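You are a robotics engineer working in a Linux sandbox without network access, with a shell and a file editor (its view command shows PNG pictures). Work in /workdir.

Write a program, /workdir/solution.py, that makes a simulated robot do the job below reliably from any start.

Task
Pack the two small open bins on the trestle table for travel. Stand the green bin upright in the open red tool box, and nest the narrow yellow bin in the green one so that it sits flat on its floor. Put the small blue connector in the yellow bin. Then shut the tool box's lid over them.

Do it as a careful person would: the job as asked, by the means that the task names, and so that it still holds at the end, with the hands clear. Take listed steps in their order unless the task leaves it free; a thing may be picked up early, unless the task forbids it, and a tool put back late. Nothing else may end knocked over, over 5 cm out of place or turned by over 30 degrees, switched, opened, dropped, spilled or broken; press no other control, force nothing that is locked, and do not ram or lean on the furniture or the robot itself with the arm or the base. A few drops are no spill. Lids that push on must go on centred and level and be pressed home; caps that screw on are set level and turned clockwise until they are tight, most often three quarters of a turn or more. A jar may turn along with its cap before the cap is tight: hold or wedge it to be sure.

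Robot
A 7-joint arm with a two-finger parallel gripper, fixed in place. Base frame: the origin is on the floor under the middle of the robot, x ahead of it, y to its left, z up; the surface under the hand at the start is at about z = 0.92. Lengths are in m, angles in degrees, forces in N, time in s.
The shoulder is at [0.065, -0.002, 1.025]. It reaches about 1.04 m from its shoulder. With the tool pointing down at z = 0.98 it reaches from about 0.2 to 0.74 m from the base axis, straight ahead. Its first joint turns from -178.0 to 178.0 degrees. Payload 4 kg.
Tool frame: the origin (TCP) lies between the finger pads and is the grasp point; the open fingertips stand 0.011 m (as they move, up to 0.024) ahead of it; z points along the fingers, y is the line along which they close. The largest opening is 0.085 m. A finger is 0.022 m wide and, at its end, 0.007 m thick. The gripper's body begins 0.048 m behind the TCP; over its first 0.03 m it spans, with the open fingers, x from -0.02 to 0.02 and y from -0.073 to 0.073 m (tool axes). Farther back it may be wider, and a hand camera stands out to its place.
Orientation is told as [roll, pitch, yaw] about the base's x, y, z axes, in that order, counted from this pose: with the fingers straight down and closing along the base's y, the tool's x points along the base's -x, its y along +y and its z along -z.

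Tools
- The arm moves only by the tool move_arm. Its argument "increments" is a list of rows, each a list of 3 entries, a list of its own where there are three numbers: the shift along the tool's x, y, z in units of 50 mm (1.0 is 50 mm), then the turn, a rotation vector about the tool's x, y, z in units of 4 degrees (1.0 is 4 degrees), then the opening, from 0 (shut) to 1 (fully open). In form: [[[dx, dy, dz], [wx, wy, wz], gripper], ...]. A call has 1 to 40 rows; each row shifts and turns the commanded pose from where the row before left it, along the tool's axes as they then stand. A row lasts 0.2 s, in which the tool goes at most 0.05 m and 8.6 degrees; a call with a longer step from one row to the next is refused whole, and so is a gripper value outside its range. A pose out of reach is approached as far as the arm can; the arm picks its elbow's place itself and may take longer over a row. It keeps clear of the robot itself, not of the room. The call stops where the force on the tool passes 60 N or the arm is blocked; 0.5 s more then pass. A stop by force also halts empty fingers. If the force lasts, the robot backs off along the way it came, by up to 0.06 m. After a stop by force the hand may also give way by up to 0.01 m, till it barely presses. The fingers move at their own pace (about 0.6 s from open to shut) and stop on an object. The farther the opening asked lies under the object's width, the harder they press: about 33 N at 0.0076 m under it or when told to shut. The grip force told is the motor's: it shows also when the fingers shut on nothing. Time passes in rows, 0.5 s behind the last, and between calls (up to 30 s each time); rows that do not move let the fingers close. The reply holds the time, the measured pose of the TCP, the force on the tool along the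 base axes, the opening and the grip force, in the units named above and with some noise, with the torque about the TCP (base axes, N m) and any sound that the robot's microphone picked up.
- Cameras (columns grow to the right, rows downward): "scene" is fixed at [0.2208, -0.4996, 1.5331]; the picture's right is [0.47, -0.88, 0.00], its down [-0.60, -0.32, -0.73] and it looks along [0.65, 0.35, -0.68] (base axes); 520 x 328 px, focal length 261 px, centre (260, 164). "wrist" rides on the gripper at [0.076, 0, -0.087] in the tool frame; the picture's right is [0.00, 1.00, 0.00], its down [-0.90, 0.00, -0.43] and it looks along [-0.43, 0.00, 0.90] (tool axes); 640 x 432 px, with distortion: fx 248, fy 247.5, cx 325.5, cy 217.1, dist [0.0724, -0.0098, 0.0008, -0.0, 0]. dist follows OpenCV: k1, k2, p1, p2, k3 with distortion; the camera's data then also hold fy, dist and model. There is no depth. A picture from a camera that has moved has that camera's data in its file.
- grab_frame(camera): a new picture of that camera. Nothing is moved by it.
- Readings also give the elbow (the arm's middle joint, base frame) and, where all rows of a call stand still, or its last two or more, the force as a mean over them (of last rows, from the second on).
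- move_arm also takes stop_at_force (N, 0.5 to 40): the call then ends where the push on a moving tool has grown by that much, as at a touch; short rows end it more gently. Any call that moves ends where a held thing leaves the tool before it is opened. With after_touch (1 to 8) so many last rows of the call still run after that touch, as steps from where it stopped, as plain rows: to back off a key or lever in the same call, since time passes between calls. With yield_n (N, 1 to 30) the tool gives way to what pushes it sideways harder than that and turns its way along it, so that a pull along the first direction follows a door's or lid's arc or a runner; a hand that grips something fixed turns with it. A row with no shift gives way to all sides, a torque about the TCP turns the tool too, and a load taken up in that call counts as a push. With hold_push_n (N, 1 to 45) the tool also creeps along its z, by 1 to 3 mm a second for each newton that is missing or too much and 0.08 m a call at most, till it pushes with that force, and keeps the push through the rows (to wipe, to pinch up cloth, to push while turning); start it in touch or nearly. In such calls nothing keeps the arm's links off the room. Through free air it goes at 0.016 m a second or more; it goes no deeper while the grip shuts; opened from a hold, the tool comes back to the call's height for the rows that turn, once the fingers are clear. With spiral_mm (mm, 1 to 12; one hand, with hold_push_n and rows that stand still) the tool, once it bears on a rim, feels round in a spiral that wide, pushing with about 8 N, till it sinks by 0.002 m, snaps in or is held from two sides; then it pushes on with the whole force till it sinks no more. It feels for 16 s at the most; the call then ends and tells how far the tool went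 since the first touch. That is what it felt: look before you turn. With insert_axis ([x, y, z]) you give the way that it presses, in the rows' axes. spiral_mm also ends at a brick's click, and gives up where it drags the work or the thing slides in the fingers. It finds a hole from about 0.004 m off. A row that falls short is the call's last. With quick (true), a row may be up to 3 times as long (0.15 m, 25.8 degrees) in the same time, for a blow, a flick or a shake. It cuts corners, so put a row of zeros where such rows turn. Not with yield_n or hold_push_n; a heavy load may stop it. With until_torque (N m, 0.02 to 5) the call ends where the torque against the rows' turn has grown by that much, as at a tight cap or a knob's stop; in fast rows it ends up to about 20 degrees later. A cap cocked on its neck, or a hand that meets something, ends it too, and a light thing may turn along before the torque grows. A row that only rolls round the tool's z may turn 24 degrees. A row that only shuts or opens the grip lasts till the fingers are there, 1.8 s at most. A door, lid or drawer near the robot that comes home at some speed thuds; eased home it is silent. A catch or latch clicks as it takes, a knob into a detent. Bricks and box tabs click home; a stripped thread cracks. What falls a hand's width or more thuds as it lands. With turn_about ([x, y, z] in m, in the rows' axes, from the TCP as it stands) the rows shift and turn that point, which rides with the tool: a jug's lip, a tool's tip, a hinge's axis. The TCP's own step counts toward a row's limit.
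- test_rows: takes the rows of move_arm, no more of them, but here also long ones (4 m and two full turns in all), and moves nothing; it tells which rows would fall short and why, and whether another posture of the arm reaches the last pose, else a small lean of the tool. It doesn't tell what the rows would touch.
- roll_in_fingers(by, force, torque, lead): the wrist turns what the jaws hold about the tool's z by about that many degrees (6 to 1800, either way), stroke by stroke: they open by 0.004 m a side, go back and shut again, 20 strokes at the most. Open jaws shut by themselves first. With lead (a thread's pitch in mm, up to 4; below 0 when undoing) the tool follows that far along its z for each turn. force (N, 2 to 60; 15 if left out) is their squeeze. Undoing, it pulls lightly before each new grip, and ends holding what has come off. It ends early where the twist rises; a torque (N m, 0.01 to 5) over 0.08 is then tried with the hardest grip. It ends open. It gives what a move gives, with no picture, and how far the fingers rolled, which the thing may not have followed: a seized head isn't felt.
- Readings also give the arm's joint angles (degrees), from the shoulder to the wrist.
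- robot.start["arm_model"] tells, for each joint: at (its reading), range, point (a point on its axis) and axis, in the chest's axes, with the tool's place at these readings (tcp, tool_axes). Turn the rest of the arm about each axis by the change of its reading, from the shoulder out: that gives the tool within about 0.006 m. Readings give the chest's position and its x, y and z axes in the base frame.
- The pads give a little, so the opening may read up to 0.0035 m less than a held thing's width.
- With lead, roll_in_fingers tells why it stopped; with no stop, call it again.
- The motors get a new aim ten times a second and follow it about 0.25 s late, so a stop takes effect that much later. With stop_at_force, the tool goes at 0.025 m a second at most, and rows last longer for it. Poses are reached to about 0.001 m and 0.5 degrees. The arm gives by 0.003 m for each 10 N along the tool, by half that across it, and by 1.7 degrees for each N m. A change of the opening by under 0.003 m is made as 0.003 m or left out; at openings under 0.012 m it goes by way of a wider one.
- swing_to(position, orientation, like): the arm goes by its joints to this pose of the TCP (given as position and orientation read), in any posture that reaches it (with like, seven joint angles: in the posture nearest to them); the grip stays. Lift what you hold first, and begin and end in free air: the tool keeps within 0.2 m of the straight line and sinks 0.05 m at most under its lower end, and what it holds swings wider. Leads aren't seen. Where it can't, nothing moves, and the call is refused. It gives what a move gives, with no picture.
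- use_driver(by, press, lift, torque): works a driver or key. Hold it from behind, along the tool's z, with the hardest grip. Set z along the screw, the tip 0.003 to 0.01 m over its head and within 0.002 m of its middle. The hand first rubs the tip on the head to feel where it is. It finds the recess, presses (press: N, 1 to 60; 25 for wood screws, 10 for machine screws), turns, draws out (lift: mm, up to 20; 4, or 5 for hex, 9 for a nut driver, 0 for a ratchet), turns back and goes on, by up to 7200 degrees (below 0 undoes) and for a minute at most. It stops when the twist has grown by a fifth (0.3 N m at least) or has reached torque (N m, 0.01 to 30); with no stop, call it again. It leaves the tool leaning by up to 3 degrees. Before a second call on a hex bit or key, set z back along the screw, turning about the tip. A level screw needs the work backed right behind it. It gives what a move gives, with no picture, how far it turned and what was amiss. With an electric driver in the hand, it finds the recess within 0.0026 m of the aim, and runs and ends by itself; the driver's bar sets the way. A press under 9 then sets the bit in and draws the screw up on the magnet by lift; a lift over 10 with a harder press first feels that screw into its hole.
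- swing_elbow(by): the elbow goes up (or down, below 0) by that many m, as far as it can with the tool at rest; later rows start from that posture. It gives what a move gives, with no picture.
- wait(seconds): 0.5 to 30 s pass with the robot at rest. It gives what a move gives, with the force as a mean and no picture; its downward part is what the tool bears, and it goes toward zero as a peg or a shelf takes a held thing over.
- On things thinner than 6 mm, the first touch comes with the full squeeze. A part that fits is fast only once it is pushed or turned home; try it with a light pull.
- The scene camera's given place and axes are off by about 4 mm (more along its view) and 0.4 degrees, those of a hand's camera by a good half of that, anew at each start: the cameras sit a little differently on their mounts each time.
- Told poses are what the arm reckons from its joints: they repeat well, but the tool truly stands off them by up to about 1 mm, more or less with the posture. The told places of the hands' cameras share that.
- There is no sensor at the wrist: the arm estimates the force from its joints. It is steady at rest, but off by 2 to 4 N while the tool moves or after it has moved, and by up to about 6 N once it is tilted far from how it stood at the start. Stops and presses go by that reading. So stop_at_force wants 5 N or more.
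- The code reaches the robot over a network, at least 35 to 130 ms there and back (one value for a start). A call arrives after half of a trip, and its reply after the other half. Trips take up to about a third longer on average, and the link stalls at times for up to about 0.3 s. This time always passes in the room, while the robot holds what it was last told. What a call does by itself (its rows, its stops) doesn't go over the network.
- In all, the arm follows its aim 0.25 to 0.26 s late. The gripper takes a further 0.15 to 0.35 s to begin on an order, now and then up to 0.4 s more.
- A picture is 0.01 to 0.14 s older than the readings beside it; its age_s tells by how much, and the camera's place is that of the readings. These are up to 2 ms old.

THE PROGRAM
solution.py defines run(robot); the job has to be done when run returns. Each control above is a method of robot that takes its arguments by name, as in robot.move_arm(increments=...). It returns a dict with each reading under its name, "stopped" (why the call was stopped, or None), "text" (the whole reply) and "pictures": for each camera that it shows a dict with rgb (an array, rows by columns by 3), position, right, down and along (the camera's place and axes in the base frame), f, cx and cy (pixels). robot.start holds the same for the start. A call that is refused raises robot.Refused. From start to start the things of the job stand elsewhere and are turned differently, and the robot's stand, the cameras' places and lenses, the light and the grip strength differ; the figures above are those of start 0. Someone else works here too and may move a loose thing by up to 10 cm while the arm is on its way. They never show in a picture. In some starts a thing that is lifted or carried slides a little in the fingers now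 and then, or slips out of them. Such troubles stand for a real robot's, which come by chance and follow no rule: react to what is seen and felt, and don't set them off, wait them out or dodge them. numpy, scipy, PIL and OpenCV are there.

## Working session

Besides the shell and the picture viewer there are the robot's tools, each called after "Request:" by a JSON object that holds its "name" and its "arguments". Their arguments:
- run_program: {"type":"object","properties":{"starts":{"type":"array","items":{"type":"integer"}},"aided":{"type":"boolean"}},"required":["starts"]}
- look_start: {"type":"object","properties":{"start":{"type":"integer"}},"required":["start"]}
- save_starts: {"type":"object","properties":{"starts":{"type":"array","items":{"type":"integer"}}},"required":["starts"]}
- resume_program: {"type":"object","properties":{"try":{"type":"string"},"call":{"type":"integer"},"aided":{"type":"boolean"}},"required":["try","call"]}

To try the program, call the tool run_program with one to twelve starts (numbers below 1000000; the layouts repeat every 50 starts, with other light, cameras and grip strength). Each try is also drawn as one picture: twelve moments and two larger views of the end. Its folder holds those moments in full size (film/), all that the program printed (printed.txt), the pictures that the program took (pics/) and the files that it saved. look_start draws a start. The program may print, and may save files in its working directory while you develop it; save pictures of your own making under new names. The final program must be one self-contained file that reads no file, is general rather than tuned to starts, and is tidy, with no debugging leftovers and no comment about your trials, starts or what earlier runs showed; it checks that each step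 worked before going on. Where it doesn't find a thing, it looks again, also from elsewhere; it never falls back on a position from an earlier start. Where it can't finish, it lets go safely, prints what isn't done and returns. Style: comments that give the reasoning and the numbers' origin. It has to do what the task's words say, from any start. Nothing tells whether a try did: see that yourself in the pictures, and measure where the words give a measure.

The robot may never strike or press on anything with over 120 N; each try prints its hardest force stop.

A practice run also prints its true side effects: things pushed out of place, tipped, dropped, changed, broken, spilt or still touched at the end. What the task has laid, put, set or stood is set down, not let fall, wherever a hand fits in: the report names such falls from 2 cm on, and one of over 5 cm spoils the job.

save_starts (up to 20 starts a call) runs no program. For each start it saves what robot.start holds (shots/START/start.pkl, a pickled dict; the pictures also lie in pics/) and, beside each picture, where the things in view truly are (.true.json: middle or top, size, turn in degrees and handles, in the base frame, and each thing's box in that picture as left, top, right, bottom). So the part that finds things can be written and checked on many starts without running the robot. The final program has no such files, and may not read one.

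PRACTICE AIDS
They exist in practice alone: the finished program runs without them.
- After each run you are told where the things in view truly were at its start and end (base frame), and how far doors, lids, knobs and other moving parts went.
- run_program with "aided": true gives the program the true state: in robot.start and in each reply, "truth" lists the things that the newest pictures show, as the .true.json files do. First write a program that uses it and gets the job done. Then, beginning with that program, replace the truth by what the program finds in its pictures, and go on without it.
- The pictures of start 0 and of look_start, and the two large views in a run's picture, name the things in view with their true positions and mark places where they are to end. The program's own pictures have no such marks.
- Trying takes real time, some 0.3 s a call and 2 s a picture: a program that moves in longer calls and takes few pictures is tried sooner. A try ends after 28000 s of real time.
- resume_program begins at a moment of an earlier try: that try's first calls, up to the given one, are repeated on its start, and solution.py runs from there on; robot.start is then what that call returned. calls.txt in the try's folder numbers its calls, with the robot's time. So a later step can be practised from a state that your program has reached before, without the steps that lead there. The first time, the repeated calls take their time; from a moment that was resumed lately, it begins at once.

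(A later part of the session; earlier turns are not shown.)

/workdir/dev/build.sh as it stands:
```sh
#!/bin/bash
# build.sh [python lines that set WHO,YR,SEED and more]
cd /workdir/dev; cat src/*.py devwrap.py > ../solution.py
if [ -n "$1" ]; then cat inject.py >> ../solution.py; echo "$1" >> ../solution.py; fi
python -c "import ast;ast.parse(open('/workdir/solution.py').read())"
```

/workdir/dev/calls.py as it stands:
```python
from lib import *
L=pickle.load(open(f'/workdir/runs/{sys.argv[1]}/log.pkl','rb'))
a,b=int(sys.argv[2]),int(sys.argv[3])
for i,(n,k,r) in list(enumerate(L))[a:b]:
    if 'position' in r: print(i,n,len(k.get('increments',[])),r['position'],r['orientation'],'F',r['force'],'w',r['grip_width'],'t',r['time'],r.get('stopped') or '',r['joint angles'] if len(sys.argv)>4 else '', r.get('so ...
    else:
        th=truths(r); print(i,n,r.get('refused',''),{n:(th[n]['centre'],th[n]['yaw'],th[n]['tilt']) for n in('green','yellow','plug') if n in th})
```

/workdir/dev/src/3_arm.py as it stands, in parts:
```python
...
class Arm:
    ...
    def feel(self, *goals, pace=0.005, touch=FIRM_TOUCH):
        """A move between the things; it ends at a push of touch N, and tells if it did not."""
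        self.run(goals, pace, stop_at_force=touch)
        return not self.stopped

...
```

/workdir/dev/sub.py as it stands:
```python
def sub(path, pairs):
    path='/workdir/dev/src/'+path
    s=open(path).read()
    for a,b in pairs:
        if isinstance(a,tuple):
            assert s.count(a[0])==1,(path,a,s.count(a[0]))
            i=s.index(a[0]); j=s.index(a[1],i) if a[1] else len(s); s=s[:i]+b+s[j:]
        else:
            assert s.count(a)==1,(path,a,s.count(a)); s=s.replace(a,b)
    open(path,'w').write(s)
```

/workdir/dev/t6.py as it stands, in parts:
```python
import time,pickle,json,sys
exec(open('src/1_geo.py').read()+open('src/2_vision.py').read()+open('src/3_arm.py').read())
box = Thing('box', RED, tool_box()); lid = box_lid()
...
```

```bash
cd /workdir/dev; python calls.py 020_start61 70 86 | cut -c1-220; python calls.py 020_start60 40 50 | cut -c1-200 | grep grab | head -1; grep -E "^1(2|3|4)[0-9] " ../runs/020_start61/trace.txt | grep -v "fit blue" | head; python calls.py 020_start61 132 142 | cut -c1-220
```

```text
70 move_arm 10 [0.4441, -0.023, 0.9704] [-0.2, -44.8, 103.2] F [1.4, -1.4, 2.0] w 0.0852 t 167.2   
71 move_arm 2 [0.4438, -0.0231, 0.9709] [-0.1, -44.8, 103.5] F [1.4, -1.0, 1.6] w 0.07 t 169.2   
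72 move_arm 2 [0.4436, -0.0231, 0.9853] [-0.1, -44.7, 103.5] F [-0.2, 0.8, 0.6] w 0.0704 t 170.2   
73 move_arm 2 [0.4436, -0.0232, 0.9857] [-0.1, -44.8, 103.5] F [0.1, 0.1, 1.9] w 0.07 t 171.1   
74 move_arm 40 [0.4643, 0.0342, 1.0891] [-0.2, 44.7, -120.3] F [-0.6, -0.9, 0.5] w 0.07 t 180.0   
75 move_arm 1 [0.4645, 0.0341, 1.064] [-0.1, 44.7, -120.3] F [0.9, -1.0, 2.0] w 0.07 t 180.8   
76 move_arm 36 [0.464, 0.0339, 1.0124] [0.0, 44.9, -120.1] F [-0.2, -0.7, 1.5] w 0.07 t 187.2 stopped in row 29: the force on the tool changed by as much as was asked; the commanded pose now lies on the row's line, as fa
77 move_arm 2 [0.464, 0.034, 1.0124] [0.0, 45.1, -120.1] F [0.2, -1.1, 1.9] w 0.0792 t 188.6   
78 move_arm 7 [0.4521, 0.0126, 1.0371] [0.1, 45.0, -119.7] F [1.3, -0.1, 1.0] w 0.0792 t 190.5   
79 move_arm 7 [0.451, 0.0126, 1.171] [0.3, 44.8, -119.7] F [0.2, -0.4, 1.3] w 0.0792 t 192.5   
80 move_arm 2 [0.4511, 0.0124, 1.1708] [0.3, 44.8, -119.7] F [0.2, -0.6, 0.9] w 0.0852 t 193.8   
81 grab_frame  {'green': ([0.685, -0.004, 0.967], 91.0, 0), 'yellow': ([0.421, -0.039, 0.947], 56.0, 0), 'plug': ([0.504, -0.112, 0.932], 115.0, 0)}
82 move_arm 6 [0.3818, 0.0089, 1.1707] [0.1, -0.1, -119.8] F [0.3, -1.2, 0.0] w 0.0852 t 195.8   
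83 grab_frame  {'green': ([0.685, -0.004, 0.967], 91.0, 0), 'yellow': ([0.421, -0.039, 0.947], 56.0, 0), 'plug': ([0.504, -0.112, 0.932], 115.0, 0)}
84 move_arm 4 [0.4012, -0.0415, 1.17] [0.0, -0.1, -128.5] F [1.2, -0.6, 0.4] w 0.0852 t 201.5   
85 move_arm 5 [0.401, -0.0411, 1.1702] [0.2, -0.1, -96.7] F [1.0, 0.2, -0.5] w 0.0852 t 203.3   
44 grab_frame  {'green': ([0.684, -0.102, 0.967], 90.0, 0), 'yellow': ([0.623, -0.11, 1.034], 89.0, 0), 'plug': ([0.316, -0.128, 0.932], 5.0, 0)}
122 fit yellow 0.94 465 [0.1 0.7 -1.3 -0.5 -0.2 -0.2] err [0.4 -1.1 1.7] yaw 0.1 tilt 0.7/0
122 fit yellow 0.92 453 [-0.1 0.1 0.2 -0.0 0.0 -0.1] err [0.3 -1.2 0.2] yaw 0.1 tilt 0.0/0
122 roomiest room/cost/clutter/spin/lean [8.0 1.7 0.3 127.5 10.0] 33.40
129 grip 18.00
132 roomiest room/cost/clutter/spin/lean [4.4 0.5 0.3 181.4 10.0] 27.00
135 fit yellow 0.62 193 [0.1 0.9 0.3 0.0 -0.0 0.0] err [-0.6 -1.2 0.5] yaw 0.1 tilt 0.0/0
138 set down 8.54 the force on the tool changed by as much as was asked
148 fit red to 0.62 194 [-0.4 -0.4 0.0 0.0 0.0 0.1] err [0.6 -2.1 -0.5] yaw -0.1 tilt 0.0/0
148 fit red to 0.62 194 [2.2 -1.1 0.0 0.0 0.0 -0.1] err [0.6 -2.1 -0.5] yaw -0.1 tilt 0.0/0
148 fit lid 0.64 89 [-0.0 0.0 0.0 -0.3 0.0 -0.0] 
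132 grab_frame  {'green': ([0.685, -0.004, 0.967], 91.0, 0), 'yellow': ([0.697, -0.002, 0.958], 91.0, 0), 'plug': ([0.504, -0.112, 0.948], 114.0, 0)}
133 move_arm 28 [0.6915, -0.0016, 1.0739] [0.6, 9.9, -179.3] F [0.9, -0.2, -0.2] w 0.018 t 290.1   
134 wait 0 [0.6913, -0.0016, 1.0735] [0.5, 9.8, -179.3] F [1.4, -0.2, -0.3] w 0.018 t 291.2   
135 grab_frame  {'green': ([0.685, -0.004, 0.967], 91.0, 0), 'yellow': ([0.697, -0.002, 0.958], 91.0, 0), 'plug': ([0.697, -0.002, 1.049], -179.0, 5)}
136 move_arm 14 [0.6905, -0.0024, 1.0035] [0.5, 9.8, -179.3] F [0.7, -0.2, -0.1] w 0.018 t 294.8   
137 move_arm 5 [0.6974, -0.0018, 0.9841] [0.6, 9.8, -179.3] F [-0.7, -0.5, 0.8] w 0.018 t 296.4   
138 move_arm 31 [0.6975, -0.002, 0.9725] [0.5, 10.2, -179.3] F [0.4, -1.4, 1.4] w 0.018 t 300.4 stopped in row 17: the force on the tool changed by as much as was asked; the commanded pose now lies on the row's line, as 
139 move_arm 2 [0.6975, -0.0021, 0.9724] [0.1, 9.8, -179.3] F [0.5, -1.5, 0.3] w 0.0269 t 301.8   
140 move_arm 8 [0.6916, -0.0019, 1.0071] [0.1, 9.9, -179.3] F [1.0, -0.8, -0.8] w 0.0269 t 304.0   
141 move_arm 6 [0.6912, -0.0017, 1.1099] [0.1, 9.9, -179.3] F [2.0, -0.4, -0.4] w 0.0269 t 305.7   
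```

```bash
cd /workdir/dev; python - <<'E'
from sub import sub
sub('3_arm.py',[('''        """A move between the things; it ends at a push of touch N, and tells if it did not."""''','''        """A move between the things that ends at a push of touch N; tells whether it arrived."""''')])
E
./build.sh
```

```text
(no output)
```

Request:
{"name": "run_program", "arguments": {"starts": [64,65,66,67,68,69,70,71,72,73,74,75], "aided": true}}

```text
start 64: the program ran to its end; ended at 238 s after 115 calls; force stops 0; side effects: none; picture: runs/021_start64/film.png
truly, at the start (base frame, m): parts bin middle [0.352, -0.021, 0.96], turned 2.0 degrees; red tool box inside top [0.68, -0.1, 0.927], turned -90.0 degrees; parts bin middle [0.381, -0.206, 0.947], turned 179.0 degrees; red tool box lid middle [0.828, -0.1, 1.105], turned to 100.0 degrees (shut 0.0, open 100.0); red tool box latch middle [0.57, -0.235, 0.994], turned to 80.0 degrees (shut 0.0, open 80.0); hexacopter fourth motor middle [0.274, 0.261, 1.044], turned to 0.0 degrees (shut 0.0, open 360.0); hexacopter fifth motor middle [0.629, 0.152, 1.039], turned to 0.0 degrees (shut 0.0, open 360.0); red tool box middle [0.67, -0.1, 0.964], turned -90.0 degrees; far right folding arm middle [0.606, 0.213, 1.195], turned to -0.0 degrees (shut 0.0, open 72.0); right folding arm middle [0.331, 0.305, 1.193], turned to -0.0 degrees (shut 0.0, open 70.0); battery lead middle [0.321, -0.369, 0.93], turned -90.0 degrees; satellite antenna middle [0.44, -0.4, 0.949], turned -90.0 degrees
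truly, at the end (base frame, m): red tool box lid middle [0.678, -0.1, 1.036], turned to -0.0 degrees (shut 0.0, open 100.0); red tool box latch middle [0.57, -0.235, 0.994], turned to 80.0 degrees (shut 0.0, open 80.0); satellite antenna middle [0.44, -0.4, 0.949], turned -90.0 degrees; battery lead middle [0.321, -0.369, 0.93], turned -90.0 degrees; red tool box middle [0.67, -0.1, 0.964], turned -90.0 degrees; hexacopter fifth motor middle [0.629, 0.152, 1.039], turned to 0.0 degrees (shut 0.0, open 360.0); far right folding arm middle [0.606, 0.213, 1.195], turned to -0.0 degrees (shut 0.0, open 72.0); hexacopter fourth motor middle [0.274, 0.261, 1.044], turned to 0.0 degrees (shut 0.0, open 360.0)
truly, parts that move: red tool box lid turns from 0 (shut) to 100 (open) degrees: 100 at the start, -0 to 100 on the way, -0 at the end; red tool box latch turns from 0 (shut) to 80 (open) degrees: 80 at the start, 80 to 80 on the way, 80 at the end; hexacopter fourth motor turns from 0 (shut) to 360 (open) degrees: 0 at the start, 0 to 0 on the way, 0 at the end; hexacopter fifth motor turns from 0 (shut) to 360 (open) degrees: 0 at the start, 0 to 0 on the way, 0 at the end; far right folding arm turns from 0 (shut) to 72 (open) degrees: -0 at the start, -0 to -0 on the way, -0 at the end; right folding arm turns from 0 (shut) to 70 (open) degrees: -0 at the start, -0 to -0 on the way, -0 at the end; far left folding arm turns from 0 (shut) to 64 (open) degrees: -0 at the start, -0 to -0 on the way, -0 at the end; hexacopter sixth motor turns from 0 (shut) to 360 (open) degrees: 0 at the start, 0 to 0 on the way, 0 at the end
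Trying again: the held thing left the tool.
Done.

start 65: the program ran to its end; ended at 260 s after 116 calls; force stops 0; side effects: none; picture: runs/021_start65/film.png
truly, at the start (base frame, m): parts bin middle [0.448, -0.024, 0.96], turned 1.0 degrees; red tool box inside top [0.68, -0.1, 0.927], turned -90.0 degrees; parts bin middle [0.369, -0.214, 0.947], turned -39.0 degrees; battery connector middle [0.564, -0.426, 0.932], turned -152.0 degrees; red tool box lid middle [0.828, -0.1, 1.105], turned to 100.0 degrees (shut 0.0, open 100.0); red tool box latch middle [0.57, -0.235, 0.994], turned to 80.0 degrees (shut 0.0, open 80.0); red tool box middle [0.67, -0.1, 0.964], turned -90.0 degrees; hexacopter fifth motor middle [0.629, 0.152, 1.039], turned to 0.0 degrees (shut 0.0, open 360.0); satellite antenna middle [0.44, -0.4, 0.949], turned -90.0 degrees; far right folding arm middle [0.606, 0.213, 1.195], turned to -0.0 degrees (shut 0.0, open 72.0); battery lead middle [0.321, -0.369, 0.93], turned -90.0 degrees; hexacopter fourth motor middle [0.274, 0.261, 1.044], turned to 0.0 degrees (shut 0.0, open 360.0); right folding arm middle [0.331, 0.305, 1.193], turned to -0.0 degrees (shut 0.0, open 70.0)
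truly, at the end (base frame, m): red tool box lid middle [0.678, -0.1, 1.036], turned to -0.0 degrees (shut 0.0, open 100.0); red tool box latch middle [0.57, -0.235, 0.994], turned to 80.0 degrees (shut 0.0, open 80.0); satellite antenna middle [0.44, -0.4, 0.949], turned -90.0 degrees; battery lead middle [0.321, -0.369, 0.93], turned -90.0 degrees; red tool box middle [0.67, -0.1, 0.964], turned -90.0 degrees; hexacopter fifth motor middle [0.629, 0.152, 1.039], turned to 0.0 degrees (shut 0.0, open 360.0); far right folding arm middle [0.606, 0.213, 1.195], turned to -0.0 degrees (shut 0.0, open 72.0); hexacopter fourth motor middle [0.274, 0.261, 1.044], turned to 0.0 degrees (shut 0.0, open 360.0)
truly, parts that move: red tool box lid turns from 0 (shut) to 100 (open) degrees: 100 at the start, -0 to 100 on the way, -0 at the end; red tool box latch turns from 0 (shut) to 80 (open) degrees: 80 at the start, 80 to 80 on the way, 80 at the end; hexacopter fifth motor turns from 0 (shut) to 360 (open) degrees: 0 at the start, 0 to 0 on the way, 0 at the end; far right folding arm turns from 0 (shut) to 72 (open) degrees: -0 at the start, -0 to -0 on the way, -0 at the end; hexacopter fourth motor turns from 0 (shut) to 360 (open) degrees: 0 at the start, 0 to 0 on the way, 0 at the end; right folding arm turns from 0 (shut) to 70 (open) degrees: -0 at the start, -0 to -0 on the way, -0 at the end; flat blue case latch turns from 0 (shut) to 80 (open) degrees: -0 at the start, -0 to -0 on the way, -0 at the end; far left folding arm turns from 0 (shut) to 64 (open) degrees: -0 at the start, -0 to -0 on the way, -0 at the end
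Trying again: the held thing left the tool.
Trying again: the held thing left the tool.
Done.

start 66: the program ran to its end; ended at 196 s after 90 calls; force stops 0; side effects: none; picture: runs/021_start66/film.png
truly, at the start (base frame, m): parts bin middle [0.379, 0.019, 0.96], turned -17.0 degrees; red tool box inside top [0.68, -0.1, 0.927], turned -90.0 degrees; parts bin middle [0.455, -0.216, 0.947], turned 133.0 degrees; battery connector middle [0.633, -0.421, 0.932], turned 27.0 degrees; red tool box lid middle [0.828, -0.1, 1.105], turned to 100.0 degrees (shut 0.0, open 100.0); red tool box latch middle [0.57, -0.235, 0.994], turned to 80.0 degrees (shut 0.0, open 80.0); red tool box middle [0.67, -0.1, 0.964], turned -90.0 degrees; hexacopter fifth motor middle [0.629, 0.152, 1.039], turned to 0.0 degrees (shut 0.0, open 360.0); far right folding arm middle [0.606, 0.213, 1.195], turned to -0.0 degrees (shut 0.0, open 72.0); satellite antenna middle [0.44, -0.4, 0.949], turned -90.0 degrees; battery lead middle [0.321, -0.369, 0.93], turned -90.0 degrees; hexacopter fourth motor middle [0.274, 0.261, 1.044], turned to 0.0 degrees (shut 0.0, open 360.0); right folding arm middle [0.331, 0.305, 1.193], turned to -0.0 degrees (shut 0.0, open 70.0)
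truly, at the end (base frame, m): red tool box lid middle [0.678, -0.1, 1.036], turned to -0.0 degrees (shut 0.0, open 100.0); red tool box latch middle [0.57, -0.235, 0.994], turned to 80.0 degrees (shut 0.0, open 80.0); satellite antenna middle [0.44, -0.4, 0.949], turned -90.0 degrees; battery lead middle [0.321, -0.369, 0.93], turned -90.0 degrees; red tool box middle [0.67, -0.1, 0.964], turned -90.0 degrees; hexacopter fifth motor middle [0.629, 0.152, 1.039], turned to 0.0 degrees (shut 0.0, open 360.0); far right folding arm middle [0.606, 0.213, 1.195], turned to -0.0 degrees (shut 0.0, open 72.0); hexacopter fourth motor middle [0.274, 0.261, 1.044], turned to 0.0 degrees (shut 0.0, open 360.0)
truly, parts that move: red tool box lid turns from 0 (shut) to 100 (open) degrees: 100 at the start, -0 to 100 on the way, -0 at the end; red tool box latch turns from 0 (shut) to 80 (open) degrees: 80 at the start, 80 to 80 on the way, 80 at the end; hexacopter fifth motor turns from 0 (shut) to 360 (open) degrees: 0 at the start, 0 to 0 on the way, 0 at the end; far right folding arm turns from 0 (shut) to 72 (open) degrees: -0 at the start, -0 to -0 on the way, -0 at the end; hexacopter fourth motor turns from 0 (shut) to 360 (open) degrees: 0 at the start, 0 to 0 on the way, 0 at the end; right folding arm turns from 0 (shut) to 70 (open) degrees: -0 at the start, -0 to -0 on the way, -0 at the end; far left folding arm turns from 0 (shut) to 64 (open) degrees: -0 at the start, -0 to -0 on the way, -0 at the end; hexacopter sixth motor turns from 0 (shut) to 360 (open) degrees: 0 at the start, 0 to 0 on the way, 0 at the end
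Done.

start 67: the program ran to its end; ended at 194 s after 91 calls; force stops 0; side effects: none; picture: runs/021_start67/film.png
truly, at the start (base frame, m): parts bin middle [0.42, 0.046, 0.96], turned -24.0 degrees; red tool box inside top [0.68, -0.05, 0.927], turned -90.0 degrees; parts bin middle [0.351, -0.153, 0.947], turned -167.0 degrees; battery connector middle [0.487, -0.228, 0.932], turned -179.0 degrees; red tool box lid middle [0.828, -0.05, 1.105], turned to 100.0 degrees (shut 0.0, open 100.0); red tool box latch middle [0.57, -0.185, 0.994], turned to 80.0 degrees (shut 0.0, open 80.0); battery lead middle [0.321, -0.319, 0.93], turned -90.0 degrees; red tool box middle [0.67, -0.05, 0.964], turned -90.0 degrees; satellite antenna middle [0.44, -0.35, 0.949], turned -90.0 degrees; hexacopter fifth motor middle [0.629, 0.202, 1.039], turned to 0.0 degrees (shut 0.0, open 360.0); hexacopter fourth motor middle [0.274, 0.311, 1.044], turned to 0.0 degrees (shut 0.0, open 360.0); right folding arm middle [0.331, 0.355, 1.193], turned to -0.0 degrees (shut 0.0, open 70.0)
truly, at the end (base frame, m): red tool box lid middle [0.678, -0.05, 1.036], turned to -0.0 degrees (shut 0.0, open 100.0); red tool box latch middle [0.57, -0.185, 0.994], turned to 80.0 degrees (shut 0.0, open 80.0); satellite antenna middle [0.44, -0.35, 0.949], turned -90.0 degrees; battery lead middle [0.321, -0.319, 0.93], turned -90.0 degrees; red tool box middle [0.67, -0.05, 0.964], turned -90.0 degrees; hexacopter fifth motor middle [0.629, 0.202, 1.039], turned to 0.0 degrees (shut 0.0, open 360.0); far right folding arm middle [0.606, 0.263, 1.195], turned to -0.0 degrees (shut 0.0, open 72.0); hexacopter fourth motor middle [0.274, 0.311, 1.044], turned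 to 0.0 degrees (shut 0.0, open 360.0)
truly, parts that move: red tool box lid turns from 0 (shut) to 100 (open) degrees: 100 at the start, -0 to 100 on the way, -0 at the end; red tool box latch turns from 0 (shut) to 80 (open) degrees: 80 at the start, 80 to 80 on the way, 80 at the end; hexacopter fifth motor turns from 0 (shut) to 360 (open) degrees: 0 at the start, 0 to 0 on the way, 0 at the end; hexacopter fourth motor turns from 0 (shut) to 360 (open) degrees: 0 at the start, 0 to 0 on the way, 0 at the end; right folding arm turns from 0 (shut) to 70 (open) degrees: -0 at the start, -0 to -0 on the way, -0 at the end; far right folding arm turns from 0 (shut) to 72 (open) degrees: -0 at the start, -0 to -0 on the way, -0 at the end; far left folding arm turns from 0 (shut) to 64 (open) degrees: -0 at the start, -0 to -0 on the way, -0 at the end; hexacopter sixth motor turns from 0 (shut) to 360 (open) degrees: 0 at the start, 0 to 0 on the way, 0 at the end
Done.

start 68: the program ran to its end; ended at 206 s after 95 calls; force stops 0; side effects: none; picture: runs/021_start68/film.png
truly, at the start (base frame, m): parts bin middle [0.438, 0.099, 0.96], turned 88.0 degrees; red tool box inside top [0.68, 0.0, 0.927], turned -90.0 degrees; parts bin middle [0.414, -0.055, 0.947], turned -180.0 degrees; battery connector middle [0.602, -0.261, 0.932], turned 62.0 degrees; red tool box lid middle [0.828, 0.0, 1.105], turned to 100.0 degrees (shut 0.0, open 100.0); red tool box latch middle [0.57, -0.135, 0.994], turned to 80.0 degrees (shut 0.0, open 80.0); battery lead middle [0.321, -0.269, 0.93], turned -90.0 degrees; satellite antenna middle [0.44, -0.3, 0.949], turned -90.0 degrees; red tool box middle [0.67, 0.0, 0.964], turned -90.0 degrees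; hexacopter fifth motor middle [0.629, 0.252, 1.039], turned to 0.0 degrees (shut 0.0, open 360.0); hexacopter fourth motor middle [0.274, 0.361, 1.044], turned to 0.0 degrees (shut 0.0, open 360.0); far right folding arm middle [0.606, 0.313, 1.195], turned to -0.0 degrees (shut 0.0, open 72.0); right folding arm middle [0.331, 0.405, 1.193], turned to -0.0 degrees (shut 0.0, open 70.0)
truly, at the end (base frame, m): red tool box lid middle [0.678, 0.0, 1.036], turned to -0.0 degrees (shut 0.0, open 100.0); red tool box latch middle [0.57, -0.135, 0.994], turned to 80.0 degrees (shut 0.0, open 80.0); satellite antenna middle [0.44, -0.3, 0.949], turned -90.0 degrees; battery lead middle [0.321, -0.269, 0.93], turned -90.0 degrees; red tool box middle [0.67, 0.0, 0.964], turned -90.0 degrees; hexacopter fifth motor middle [0.629, 0.252, 1.039], turned to 0.0 degrees (shut 0.0, open 360.0); far right folding arm middle [0.606, 0.313, 1.195], turned to -0.0 degrees (shut 0.0, open 72.0); hexacopter fourth motor middle [0.274, 0.361, 1.044], turned to 0.0 degrees (shut 0.0, open 360.0)
truly, parts that move: red tool box lid turns from 0 (shut) to 100 (open) degrees: 100 at the start, -0 to 100 on the way, -0 at the end; red tool box latch turns from 0 (shut) to 80 (open) degrees: 80 at the start, 80 to 80 on the way, 80 at the end; hexacopter fifth motor turns from 0 (shut) to 360 (open) degrees: 0 at the start, 0 to 0 on the way, 0 at the end; hexacopter fourth motor turns from 0 (shut) to 360 (open) degrees: 0 at the start, 0 to 0 on the way, 0 at the end; far right folding arm turns from 0 (shut) to 72 (open) degrees: -0 at the start, -0 to -0 on the way, -0 at the end; right folding arm turns from 0 (shut) to 70 (open) degrees: -0 at the start, -0 to -0 on the way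, -0 at the end; flat blue case latch turns from 0 (shut) to 80 (open) degrees: -0 at the start, -0 to -0 on the way, -0 at the end; far left folding arm turns from 0 (shut) to 64 (open) degrees: -0 at the start, -0 to -0 on the way, -0 at the end
Done.

start 69: the program ran to its end; ended at 190 s after 99 calls; force stops 0; side effects: none; picture: runs/021_start69/film.png
truly, at the start (base frame, m): parts bin middle [0.388, 0.049, 0.96], turned -154.0 degrees; red tool box inside top [0.68, -0.1, 0.927], turned -90.0 degrees; parts bin middle [0.302, -0.227, 0.947], turned 108.0 degrees; battery connector middle [0.483, -0.137, 0.932], turned 166.0 degrees; red tool box lid middle [0.828, -0.1, 1.105], turned to 100.0 degrees (shut 0.0, open 100.0); red tool box latch middle [0.57, -0.235, 0.994], turned to 80.0 degrees (shut 0.0, open 80.0); red tool box middle [0.67, -0.1, 0.964], turned -90.0 degrees; hexacopter fifth motor middle [0.629, 0.152, 1.039], turned to 0.0 degrees (shut 0.0, open 360.0); far right folding arm middle [0.606, 0.213, 1.195], turned to -0.0 degrees (shut 0.0, open 72.0); satellite antenna middle [0.44, -0.4, 0.949], turned -90.0 degrees; battery lead middle [0.321, -0.369, 0.93], turned -90.0 degrees; hexacopter fourth motor middle [0.274, 0.261, 1.044], turned to 0.0 degrees (shut 0.0, open 360.0); right folding arm middle [0.331, 0.305, 1.193], turned to -0.0 degrees (shut 0.0, open 70.0)
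truly, at the end (base frame, m): red tool box lid middle [0.678, -0.1, 1.036], turned to -0.0 degrees (shut 0.0, open 100.0); red tool box latch middle [0.57, -0.235, 0.994], turned to 80.0 degrees (shut 0.0, open 80.0); satellite antenna middle [0.44, -0.4, 0.949], turned -90.0 degrees; battery lead middle [0.321, -0.369, 0.93], turned -90.0 degrees; red tool box middle [0.67, -0.1, 0.964], turned -90.0 degrees; hexacopter fifth motor middle [0.629, 0.152, 1.039], turned to 0.0 degrees (shut 0.0, open 360.0); far right folding arm middle [0.606, 0.213, 1.195], turned to -0.0 degrees (shut 0.0, open 72.0); right folding arm middle [0.331, 0.305, 1.193], turned to -0.0 degrees (shut 0.0, open 70.0)
truly, parts that move: red tool box lid turns from 0 (shut) to 100 (open) degrees: 100 at the start, -0 to 100 on the way, -0 at the end; red tool box latch turns from 0 (shut) to 80 (open) degrees: 80 at the start, 80 to 80 on the way, 80 at the end; hexacopter fifth motor turns from 0 (shut) to 360 (open) degrees: 0 at the start, 0 to 0 on the way, 0 at the end; far right folding arm turns from 0 (shut) to 72 (open) degrees: -0 at the start, -0 to -0 on the way, -0 at the end; hexacopter fourth motor turns from 0 (shut) to 360 (open) degrees: 0 at the start, 0 to 0 on the way, 0 at the end; right folding arm turns from 0 (shut) to 70 (open) degrees: -0 at the start, -0 to -0 on the way, -0 at the end; flat blue case latch turns from 0 (shut) to 80 (open) degrees: -0 at the start, -0 to -0 on the way, -0 at the end; far left folding arm turns from 0 (shut) to 64 (open) degrees: -0 at the start, -0 to -0 on the way, -0 at the end
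Done.

start 70: the program ran to its end; ended at 206 s after 96 calls; force stops 0; side effects: none; picture: runs/021_start70/film.png
truly, at the start (base frame, m): parts bin middle [0.39, 0.032, 0.96], turned 180.0 degrees; red tool box inside top [0.68, -0.05, 0.927], turned -90.0 degrees; parts bin middle [0.303, -0.151, 0.947], turned -106.0 degrees; red tool box lid middle [0.828, -0.05, 1.105], turned to 100.0 degrees (shut 0.0, open 100.0); red tool box latch middle [0.57, -0.185, 0.994], turned to 80.0 degrees (shut 0.0, open 80.0); battery lead middle [0.321, -0.319, 0.93], turned -90.0 degrees; satellite antenna middle [0.44, -0.35, 0.949], turned -90.0 degrees; red tool box middle [0.67, -0.05, 0.964], turned -90.0 degrees; hexacopter fifth motor middle [0.629, 0.202, 1.039], turned to 0.0 degrees (shut 0.0, open 360.0); hexacopter fourth motor middle [0.274, 0.311, 1.044], turned to 0.0 degrees (shut 0.0, open 360.0); far right folding arm middle [0.606, 0.263, 1.195], turned to -0.0 degrees (shut 0.0, open 72.0); right folding arm middle [0.331, 0.355, 1.193], turned to -0.0 degrees (shut 0.0, open 70.0)
truly, at the end (base frame, m): red tool box lid middle [0.678, -0.05, 1.036], turned to -0.0 degrees (shut 0.0, open 100.0); red tool box latch middle [0.57, -0.185, 0.994], turned to 80.0 degrees (shut 0.0, open 80.0); satellite antenna middle [0.44, -0.35, 0.949], turned -90.0 degrees; battery lead middle [0.321, -0.319, 0.93], turned -90.0 degrees; red tool box middle [0.67, -0.05, 0.964], turned -90.0 degrees; hexacopter fifth motor middle [0.629, 0.202, 1.039], turned to 0.0 degrees (shut 0.0, open 360.0); far right folding arm middle [0.606, 0.263, 1.195], turned to -0.0 degrees (shut 0.0, open 72.0); hexacopter fourth motor middle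 [0.274, 0.311, 1.044], turned to 0.0 degrees (shut 0.0, open 360.0)
truly, parts that move: red tool box lid turns from 0 (shut) to 100 (open) degrees: 100 at the start, -0 to 100 on the way, -0 at the end; red tool box latch turns from 0 (shut) to 80 (open) degrees: 80 at the start, 80 to 80 on the way, 80 at the end; hexacopter fifth motor turns from 0 (shut) to 360 (open) degrees: 0 at the start, 0 to 0 on the way, 0 at the end; hexacopter fourth motor turns from 0 (shut) to 360 (open) degrees: 0 at the start, 0 to 0 on the way, 0 at the end; far right folding arm turns from 0 (shut) to 72 (open) degrees: -0 at the start, -0 to -0 on the way, -0 at the end; right folding arm turns from 0 (shut) to 70 (open) degrees: -0 at the start, -0 to -0 on the way, -0 at the end; flat blue case latch turns from 0 (shut) to 80 (open) degrees: -0 at the start, -0 to -0 on the way, -0 at the end; far left folding arm turns from 0 (shut) to 64 (open) degrees: -0 at the start, -0 to -0 on the way, -0 at the end
Done.

start 71: the program ran to its end; ended at 200 s after 98 calls; force stops 0; side effects: none; picture: runs/021_start71/film.png
truly, at the start (base frame, m): parts bin middle [0.38, -0.011, 0.96], turned 161.0 degrees; red tool box inside top [0.68, -0.05, 0.927], turned -90.0 degrees; parts bin middle [0.454, -0.186, 0.947], turned -1.0 degrees; battery connector middle [0.473, -0.272, 0.932], turned 136.0 degrees; red tool box lid middle [0.828, -0.05, 1.105], turned to 100.0 degrees (shut 0.0, open 100.0); red tool box latch middle [0.57, -0.185, 0.994], turned to 80.0 degrees (shut 0.0, open 80.0); battery lead middle [0.321, -0.319, 0.93], turned -90.0 degrees; satellite antenna middle [0.44, -0.35, 0.949], turned -90.0 degrees; red tool box middle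 [0.67, -0.05, 0.964], turned -90.0 degrees; hexacopter fifth motor middle [0.629, 0.202, 1.039], turned to 0.0 degrees (shut 0.0, open 360.0); hexacopter fourth motor middle [0.274, 0.311, 1.044], turned to 0.0 degrees (shut 0.0, open 360.0); far right folding arm middle [0.606, 0.263, 1.195], turned to -0.0 degrees (shut 0.0, open 72.0); right folding arm middle [0.331, 0.355, 1.193], turned to -0.0 degrees (shut 0.0, open 70.0)
truly, at the end (base frame, m): red tool box lid middle [0.678, -0.05, 1.036], turned to -0.0 degrees (shut 0.0, open 100.0); red tool box latch middle [0.57, -0.185, 0.994], turned to 80.0 degrees (shut 0.0, open 80.0); satellite antenna middle [0.44, -0.35, 0.949], turned -90.0 degrees; battery lead middle [0.321, -0.319, 0.93], turned -90.0 degrees; red tool box middle [0.67, -0.05, 0.964], turned -90.0 degrees; hexacopter fifth motor middle [0.629, 0.202, 1.039], turned to 0.0 degrees (shut 0.0, open 360.0); far right folding arm middle [0.606, 0.263, 1.195], turned to -0.0 degrees (shut 0.0, open 72.0); hexacopter fourth motor middle [0.274, 0.311, 1.044], turned to 0.0 degrees (shut 0.0, open 360.0)
truly, parts that move: red tool box lid turns from 0 (shut) to 100 (open) degrees: 100 at the start, -0 to 100 on the way, -0 at the end; red tool box latch turns from 0 (shut) to 80 (open) degrees: 80 at the start, 80 to 80 on the way, 80 at the end; hexacopter fifth motor turns from 0 (shut) to 360 (open) degrees: 0 at the start, 0 to 0 on the way, 0 at the end; hexacopter fourth motor turns from 0 (shut) to 360 (open) degrees: 0 at the start, 0 to 0 on the way, 0 at the end; far right folding arm turns from 0 (shut) to 72 (open) degrees: -0 at the start, -0 to -0 on the way, -0 at the end; right folding arm turns from 0 (shut) to 70 (open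) degrees: -0 at the start, -0 to -0 on the way, -0 at the end; flat blue case latch turns from 0 (shut) to 80 (open) degrees: -0 at the start, -0 to -0 on the way, -0 at the end; far left folding arm turns from 0 (shut) to 64 (open) degrees: -0 at the start, -0 to -0 on the way, -0 at the end
Done.

start 72: the program ran to its end; ended at 227 s after 113 calls; force stops 0; side effects: none; picture: runs/021_start72/film.png
truly, at the start (base frame, m): parts bin middle [0.37, 0.072, 0.96], turned -178.0 degrees; red tool box inside top [0.68, -0.05, 0.927], turned -90.0 degrees; parts bin middle [0.39, -0.164, 0.947], turned 109.0 degrees; battery connector middle [0.547, -0.345, 0.932], turned 13.0 degrees; red tool box lid middle [0.828, -0.05, 1.105], turned to 100.0 degrees (shut 0.0, open 100.0); red tool box latch middle [0.57, -0.185, 0.994], turned to 80.0 degrees (shut 0.0, open 80.0); battery lead middle [0.321, -0.319, 0.93], turned -90.0 degrees; red tool box middle [0.67, -0.05, 0.964], turned -90.0 degrees; satellite antenna middle [0.44, -0.35, 0.949], turned -90.0 degrees; hexacopter fifth motor middle [0.629, 0.202, 1.039], turned to 0.0 degrees (shut 0.0, open 360.0); hexacopter fourth motor middle [0.274, 0.311, 1.044], turned to 0.0 degrees (shut 0.0, open 360.0); right folding arm middle [0.331, 0.355, 1.193], turned to -0.0 degrees (shut 0.0, open 70.0)
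truly, at the end (base frame, m): red tool box lid middle [0.678, -0.05, 1.036], turned to -0.0 degrees (shut 0.0, open 100.0); red tool box latch middle [0.57, -0.185, 0.994], turned to 80.0 degrees (shut 0.0, open 80.0); satellite antenna middle [0.44, -0.35, 0.949], turned -90.0 degrees; battery lead middle [0.321, -0.319, 0.93], turned -90.0 degrees; red tool box middle [0.67, -0.05, 0.964], turned -90.0 degrees; hexacopter fifth motor middle [0.629, 0.202, 1.039], turned to 0.0 degrees (shut 0.0, open 360.0); far right folding arm middle [0.606, 0.263, 1.195], turned to -0.0 degrees (shut 0.0, open 72.0); hexacopter fourth motor middle [0.274, 0.311, 1.044], turned to 0.0 degrees (shut 0.0, open 360.0)
truly, parts that move: red tool box lid turns from 0 (shut) to 100 (open) degrees: 100 at the start, -0 to 100 on the way, -0 at the end; red tool box latch turns from 0 (shut) to 80 (open) degrees: 80 at the start, 80 to 80 on the way, 80 at the end; hexacopter fifth motor turns from 0 (shut) to 360 (open) degrees: 0 at the start, 0 to 0 on the way, 0 at the end; hexacopter fourth motor turns from 0 (shut) to 360 (open) degrees: 0 at the start, 0 to 0 on the way, 0 at the end; right folding arm turns from 0 (shut) to 70 (open) degrees: -0 at the start, -0 to -0 on the way, -0 at the end; far right folding arm turns from 0 (shut) to 72 (open) degrees: -0 at the start, -0 to -0 on the way, -0 at the end; far left folding arm turns from 0 (shut) to 64 (open) degrees: -0 at the start, -0 to -0 on the way, -0 at the end; hexacopter sixth motor turns from 0 (shut) to 360 (open) degrees: 0 at the start, 0 to 0 on the way, 0 at the end
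Trying again: the held thing left the tool.
Done.

start 73: the program ran to its end; ended at 251 s after 122 calls; force stops 0; side effects: none; picture: runs/021_start73/film.png
truly, at the start (base frame, m): parts bin middle [0.36, 0.0, 0.96], turned -90.0 degrees; red tool box inside top [0.68, -0.1, 0.927], turned -90.0 degrees; parts bin middle [0.404, -0.209, 0.947], turned -176.0 degrees; battery connector middle [0.4, -0.145, 0.932], turned 174.0 degrees; red tool box lid middle [0.828, -0.1, 1.105], turned to 100.0 degrees (shut 0.0, open 100.0); red tool box latch middle [0.57, -0.235, 0.994], turned to 80.0 degrees (shut 0.0, open 80.0); red tool box middle [0.67, -0.1, 0.964], turned -90.0 degrees; hexacopter fifth motor middle [0.629, 0.152, 1.039], turned to 0.0 degrees (shut 0.0, open 360.0); far right folding arm middle [0.606, 0.213, 1.195], turned to -0.0 degrees (shut 0.0, open 72.0); satellite antenna middle [0.44, -0.4, 0.949], turned -90.0 degrees; battery lead middle [0.321, -0.369, 0.93], turned -90.0 degrees; hexacopter fourth motor middle [0.274, 0.261, 1.044], turned to 0.0 degrees (shut 0.0, open 360.0); right folding arm middle [0.331, 0.305, 1.193], turned to -0.0 degrees (shut 0.0, open 70.0)
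truly, at the end (base frame, m): red tool box lid middle [0.678, -0.1, 1.036], turned to -0.0 degrees (shut 0.0, open 100.0); red tool box latch middle [0.57, -0.235, 0.994], turned to 80.0 degrees (shut 0.0, open 80.0); satellite antenna middle [0.44, -0.4, 0.949], turned -90.0 degrees; battery lead middle [0.321, -0.369, 0.93], turned -90.0 degrees; red tool box middle [0.67, -0.1, 0.964], turned -90.0 degrees; hexacopter fifth motor middle [0.629, 0.152, 1.039], turned to 0.0 degrees (shut 0.0, open 360.0); far right folding arm middle [0.606, 0.213, 1.195], turned to -0.0 degrees (shut 0.0, open 72.0); hexacopter fourth motor middle [0.274, 0.261, 1.044], turned to 0.0 degrees (shut 0.0, open 360.0)
truly, parts that move: red tool box lid turns from 0 (shut) to 100 (open) degrees: 100 at the start, -0 to 100 on the way, -0 at the end; red tool box latch turns from 0 (shut) to 80 (open) degrees: 80 at the start, 80 to 80 on the way, 80 at the end; hexacopter fifth motor turns from 0 (shut) to 360 (open) degrees: 0 at the start, 0 to 0 on the way, 0 at the end; far right folding arm turns from 0 (shut) to 72 (open) degrees: -0 at the start, -0 to -0 on the way, -0 at the end; hexacopter fourth motor turns from 0 (shut) to 360 (open) degrees: 0 at the start, 0 to 0 on the way, 0 at the end; right folding arm turns from 0 (shut) to 70 (open) degrees: -0 at the start, -0 to -0 on the way, -0 at the end; far left folding arm turns from 0 (shut) to 64 (open) degrees: -0 at the start, -0 to -0 on the way, -0 at the end; hexacopter sixth motor turns from 0 (shut) to 360 (open) degrees: 0 at the start, 0 to 0 on the way, 0 at the end
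Trying again: the green bin couldn't be measured in the fingers.
Done.

start 74: the program ran to its end; ended at 197 s after 98 calls; force stops 0; side effects: none; picture: runs/021_start74/film.png
truly, at the start (base frame, m): parts bin middle [0.439, 0.026, 0.96], turned 83.0 degrees; red tool box inside top [0.68, -0.05, 0.927], turned -90.0 degrees; parts bin middle [0.46, -0.227, 0.947], turned -179.0 degrees; battery connector middle [0.53, -0.15, 0.932], turned -51.0 degrees; red tool box lid middle [0.828, -0.05, 1.105], turned to 100.0 degrees (shut 0.0, open 100.0); red tool box latch middle [0.57, -0.185, 0.994], turned to 80.0 degrees (shut 0.0, open 80.0); battery lead middle [0.321, -0.319, 0.93], turned -90.0 degrees; red tool box middle [0.67, -0.05, 0.964], turned -90.0 degrees; satellite antenna middle [0.44, -0.35, 0.949], turned -90.0 degrees; hexacopter fifth motor middle [0.629, 0.202, 1.039], turned to 0.0 degrees (shut 0.0, open 360.0); hexacopter fourth motor middle [0.274, 0.311, 1.044], turned to 0.0 degrees (shut 0.0, open 360.0); far right folding arm middle [0.606, 0.263, 1.195], turned to -0.0 degrees (shut 0.0, open 72.0); right folding arm middle [0.331, 0.355, 1.193], turned to -0.0 degrees (shut 0.0, open 70.0)
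truly, at the end (base frame, m): red tool box lid middle [0.678, -0.05, 1.036], turned to -0.0 degrees (shut 0.0, open 100.0); red tool box latch middle [0.57, -0.185, 0.994], turned to 80.0 degrees (shut 0.0, open 80.0); satellite antenna middle [0.44, -0.35, 0.949], turned -90.0 degrees; battery lead middle [0.321, -0.319, 0.93], turned -90.0 degrees; red tool box middle [0.67, -0.05, 0.964], turned -90.0 degrees; hexacopter fifth motor middle [0.629, 0.202, 1.039], turned to 0.0 degrees (shut 0.0, open 360.0); far right folding arm middle [0.606, 0.263, 1.195], turned to -0.0 degrees (shut 0.0, open 72.0); hexacopter fourth motor middle [0.274, 0.311, 1.044], turned to 0.0 degrees (shut 0.0, open 360.0)
truly, parts that move: red tool box lid turns from 0 (shut) to 100 (open) degrees: 100 at the start, -0 to 100 on the way, -0 at the end; red tool box latch turns from 0 (shut) to 80 (open) degrees: 80 at the start, 80 to 80 on the way, 80 at the end; hexacopter fifth motor turns from 0 (shut) to 360 (open) degrees: 0 at the start, 0 to 0 on the way, 0 at the end; hexacopter fourth motor turns from 0 (shut) to 360 (open) degrees: 0 at the start, 0 to 0 on the way, 0 at the end; far right folding arm turns from 0 (shut) to 72 (open) degrees: -0 at the start, -0 to -0 on the way, -0 at the end; right folding arm turns from 0 (shut) to 70 (open) degrees: -0 at the start, -0 to -0 on the way, -0 at the end; far left folding arm turns from 0 (shut) to 64 (open) degrees: -0 at the start, -0 to -0 on the way, -0 at the end; hexacopter sixth motor turns from 0 (shut) to 360 (open) degrees: 0 at the start, 0 to 0 on the way, 0 at the end
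Done.

start 75: the program ran to its end; ended at 198 s after 101 calls; force stops 0; side effects: none; picture: runs/021_start75/film.png
truly, at the start (base frame, m): parts bin middle [0.388, 0.002, 0.96], turned -82.0 degrees; red tool box inside top [0.73, -0.1, 0.927], turned -90.0 degrees; parts bin middle [0.38, -0.179, 0.947], turned 16.0 degrees; battery connector middle [0.626, -0.333, 0.932], turned 141.0 degrees; red tool box lid middle [0.878, -0.1, 1.105], turned to 100.0 degrees (shut 0.0, open 100.0); red tool box latch middle [0.62, -0.235, 0.994], turned to 80.0 degrees (shut 0.0, open 80.0); red tool box middle [0.72, -0.1, 0.964], turned -90.0 degrees; hexacopter fifth motor middle [0.679, 0.152, 1.039], turned to 0.0 degrees (shut 0.0, open 360.0); far right folding arm middle [0.656, 0.213, 1.195], turned to -0.0 degrees (shut 0.0, open 72.0); satellite antenna middle [0.49, -0.4, 0.949], turned -90.0 degrees; battery lead middle [0.371, -0.369, 0.93], turned -90.0 degrees; hexacopter fourth motor middle [0.324, 0.261, 1.044], turned to 0.0 degrees (shut 0.0, open 360.0); right folding arm middle [0.381, 0.305, 1.193], turned to -0.0 degrees (shut 0.0, open 70.0)
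truly, at the end (base frame, m): red tool box lid middle [0.728, -0.1, 1.036], turned to -0.0 degrees (shut 0.0, open 100.0); red tool box latch middle [0.62, -0.235, 0.994], turned to 80.0 degrees (shut 0.0, open 80.0); satellite antenna middle [0.49, -0.4, 0.949], turned -90.0 degrees; battery lead middle [0.371, -0.369, 0.93], turned -90.0 degrees; red tool box middle [0.72, -0.1, 0.964], turned -90.0 degrees; hexacopter fifth motor middle [0.679, 0.152, 1.039], turned to 0.0 degrees (shut 0.0, open 360.0); far right folding arm middle [0.656, 0.213, 1.195], turned to -0.0 degrees (shut 0.0, open 72.0); hexacopter fourth motor middle [0.324, 0.261, 1.044], turned to 0.0 degrees (shut 0.0, open 360.0)
truly, parts that move: red tool box lid turns from 0 (shut) to 100 (open) degrees: 100 at the start, -0 to 100 on the way, -0 at the end; red tool box latch turns from 0 (shut) to 80 (open) degrees: 80 at the start, 80 to 80 on the way, 80 at the end; hexacopter fifth motor turns from 0 (shut) to 360 (open) degrees: 0 at the start, 0 to 0 on the way, 0 at the end; far right folding arm turns from 0 (shut) to 72 (open) degrees: -0 at the start, -0 to -0 on the way, -0 at the end; hexacopter fourth motor turns from 0 (shut) to 360 (open) degrees: 0 at the start, 0 to 0 on the way, 0 at the end; right folding arm turns from 0 (shut) to 70 (open) degrees: -0 at the start, -0 to -0 on the way, -0 at the end; far left folding arm turns from 0 (shut) to 64 (open) degrees: -0 at the start, -0 to -0 on the way, -0 at the end; hexacopter sixth motor turns from 0 (shut) to 360 (open) degrees: 0 at the start, 0 to 0 on the way, 0 at the end
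Done.
```

```bash
cd /workdir/dev; python summ.py 021
```

```text
021_start64 g z0.967 t0 y z0.958 t0 p z0.947 t0 d3 | down -2.30* 0.82* 3.82* | room 15 15 15 15 15 15 15 12 | rm 8.0 8.0 8.0 8.0 4.5 | lid ['99.26', '98.90', '-0.83']
     42 SETBACK the held thing left the tool [0.4027, -0.1479, 1.1291] t 85.6
021_start65 g z0.967 t0 y z0.958 t0 p z0.947 t0 d1 | down 2.31* 2.31* | room 15 15 15 15 14 | rm 8.0 8.0 8.0 4.5 8.0 4.5 | lid ['99.87', '100.16', '98.94', '-0.86']
     20 SETBACK the held thing left the tool [0.6113, -0.1009, 1.1063] t 43.4
     75 SETBACK the held thing left the tool [0.4895, -0.1264, 1.1104] t 156.9
021_start66 g z0.967 t0 y z0.958 t0 p z0.947 t0 d1 | down -1.77* 3.14* 0.97* | room 15 15 15 15 15 13 | rm 8.0 8.0 8.0 2.3 | lid ['101.90', '-0.96']
021_start67 g z0.967 t0 y z0.958 t0 p z0.947 t0 d1 | down -0.44* 0.35* 1.56* | room 15 10 15 15 15 13 | rm 8.0 8.0 8.0 4.5 | lid ['100.33', '-0.91']
021_start68 g z0.967 t0 y z0.958 t0 p z0.947 t0 d1 | down -1.74* 0.95* 3.04* | room 15 10 15 15 15 13 | rm 8.0 8.0 8.0 8.0 4.5 | lid ['99.81', '-0.93']
021_start69 g z0.967 t0 y z0.958 t0 p z0.947 t0 d1 | down -0.52* 0.95* 4.07* | room 15 10 15 15 15 15 15 | rm 8.0 8.0 8.0 8.0 8.0 4.5 | lid ['97.44', '-0.92']
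021_start70 g z0.967 t0 y z0.958 t0 p z0.947 t0 d1 | down -5.14* 0.58* 0.17* | room 15 15 15 15 15 14 | rm 8.0 8.0 8.0 4.5 | lid ['100.43', '-0.78']
021_start71 g z0.967 t0 y z0.958 t0 p z0.947 t0 d1 | down -2.40* 1.12* 4.00* | room 15 7 15 15 15 15 12 | rm 8.0 8.0 8.0 8.0 4.7 | lid ['99.43', '-0.92']
021_start72 g z0.967 t0 y z0.958 t0 p z0.947 t0 d1 | down -0.52* 2.73* 0.90* | room 15 11 15 15 15 15 15 13 | rm 8.0 8.0 8.0 8.0 4.5 | lid ['100.36', '100.19', '-0.89']
     40 SETBACK the held thing left the tool [0.3848, -0.1139, 1.112] t 79.1
021_start73 g z0.967 t0 y z0.958 t0 p z0.947 t0 d1 | down 4.82* -1.00* 2.66* 1.41* | room 15 10 15 15 15 15 12 | rm 8.0 8.0 8.0 8.0 8.0 4.5 | lid ['100.07', '99.02', '-1.02']
     19 SETBACK the green bin couldn't be measured in the fingers [0.6123, -0.1021, 1.1317] t 41.6
021_start74 g z0.967 t0 y z0.958 t0 p z0.947 t0 d1 | down -0.83* -1.35* 1.97* | room 15 9 15 15 15 15 15 | rm 8.0 8.0 8.0 8.0 8.0 5.2 | lid ['99.05', '-0.85']
021_start75 g z0.967 t0 y z0.958 t0 p z0.947 t0 d2 | down -0.57* 2.04* 1.95* | room 15 10 15 15 15 15 15 14 | rm 8.0 8.0 8.0 3.6 | lid ['97.04', '-1.07']
```

```bash
cd /workdir/dev; awk '$1>=13 && $1<=32' ../runs/021_start73/trace.txt | cut -c1-140; python calls.py 021_start73 17 20 | cut -c1-200; python replay.py 021_start73 1.2 17 19 | tail -1
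```

```text
13 fit green  0.78 273 [-0.1 -0.5 0.3 0.0 0.0 0.0] err [0.4 -0.0 0.0] yaw -0.1 tilt 0.0/0
15 grip 4.00
17 fit green  0.96 144 [-0.0 -0.1 -1.3 -0.0 -0.1 0.1] err [0.4 0.1 -0.3] yaw -0.0 tilt 0.1/1
17 hold [0.0 -73.1 75.7 0.1 179.9 -0.0] 4.00
19 fit green  0.39 76 [6.4 0.7 -5.1 0.0 -7.6 -0.0] err [0.5 0.6 0.6] yaw -0.0 tilt 7.6/0
19 fit green  0.39 76 [6.4 0.7 -5.1 0.0 -7.6 -0.0] err [0.5 0.6 0.6] yaw -0.0 tilt 7.6/0
19 fit green  0.47 101 [4.2 0.5 -3.8 0.0 -5.1 -0.1] err [0.2 -2.4 -15.4] yaw -0.0 tilt 5.1/0
19 SETBACK the green bin couldn't be measured in the fingers
20 roomiest room/cost/clutter/spin/lean [8.0 3.3 0.0 191.8 0.1] 13.00
22 set down 4.82 the force on the tool changed by as much as was asked
29 fit green  0.85 455 [-0.9 1.5 -5.1 0.3 0.4 -0.1] err [0.5 -1.8 -0.0] yaw -0.0 tilt 0.3/0
29 fit green  0.84 453 [0.2 -0.1 -0.0 -0.0 0.0 0.0] err [0.3 -1.7 -0.0] yaw -0.0 tilt 0.0/0
17 grab_frame  {'green': ([0.36, 0.0, 0.974], -90.0, 1), 'yellow': ([0.404, -0.209, 0.947], -176.0, 0), 'plug': ([0.4, -0.145, 0.932], 174.0, 0)}
18 move_arm 40 [0.6123, -0.1021, 1.1317] [-0.1, 0.0, 90.1] F [-0.2, -0.9, -3.6] w 0.004 t 41.6   
19 grab_frame  {'green': ([0.685, -0.102, 1.091], 90.0, 0), 'yellow': ([0.404, -0.209, 0.947], -176.0, 0), 'plug': ([0.4, -0.145, 0.932], 174.0, 0)}
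END Diverged('done')
```

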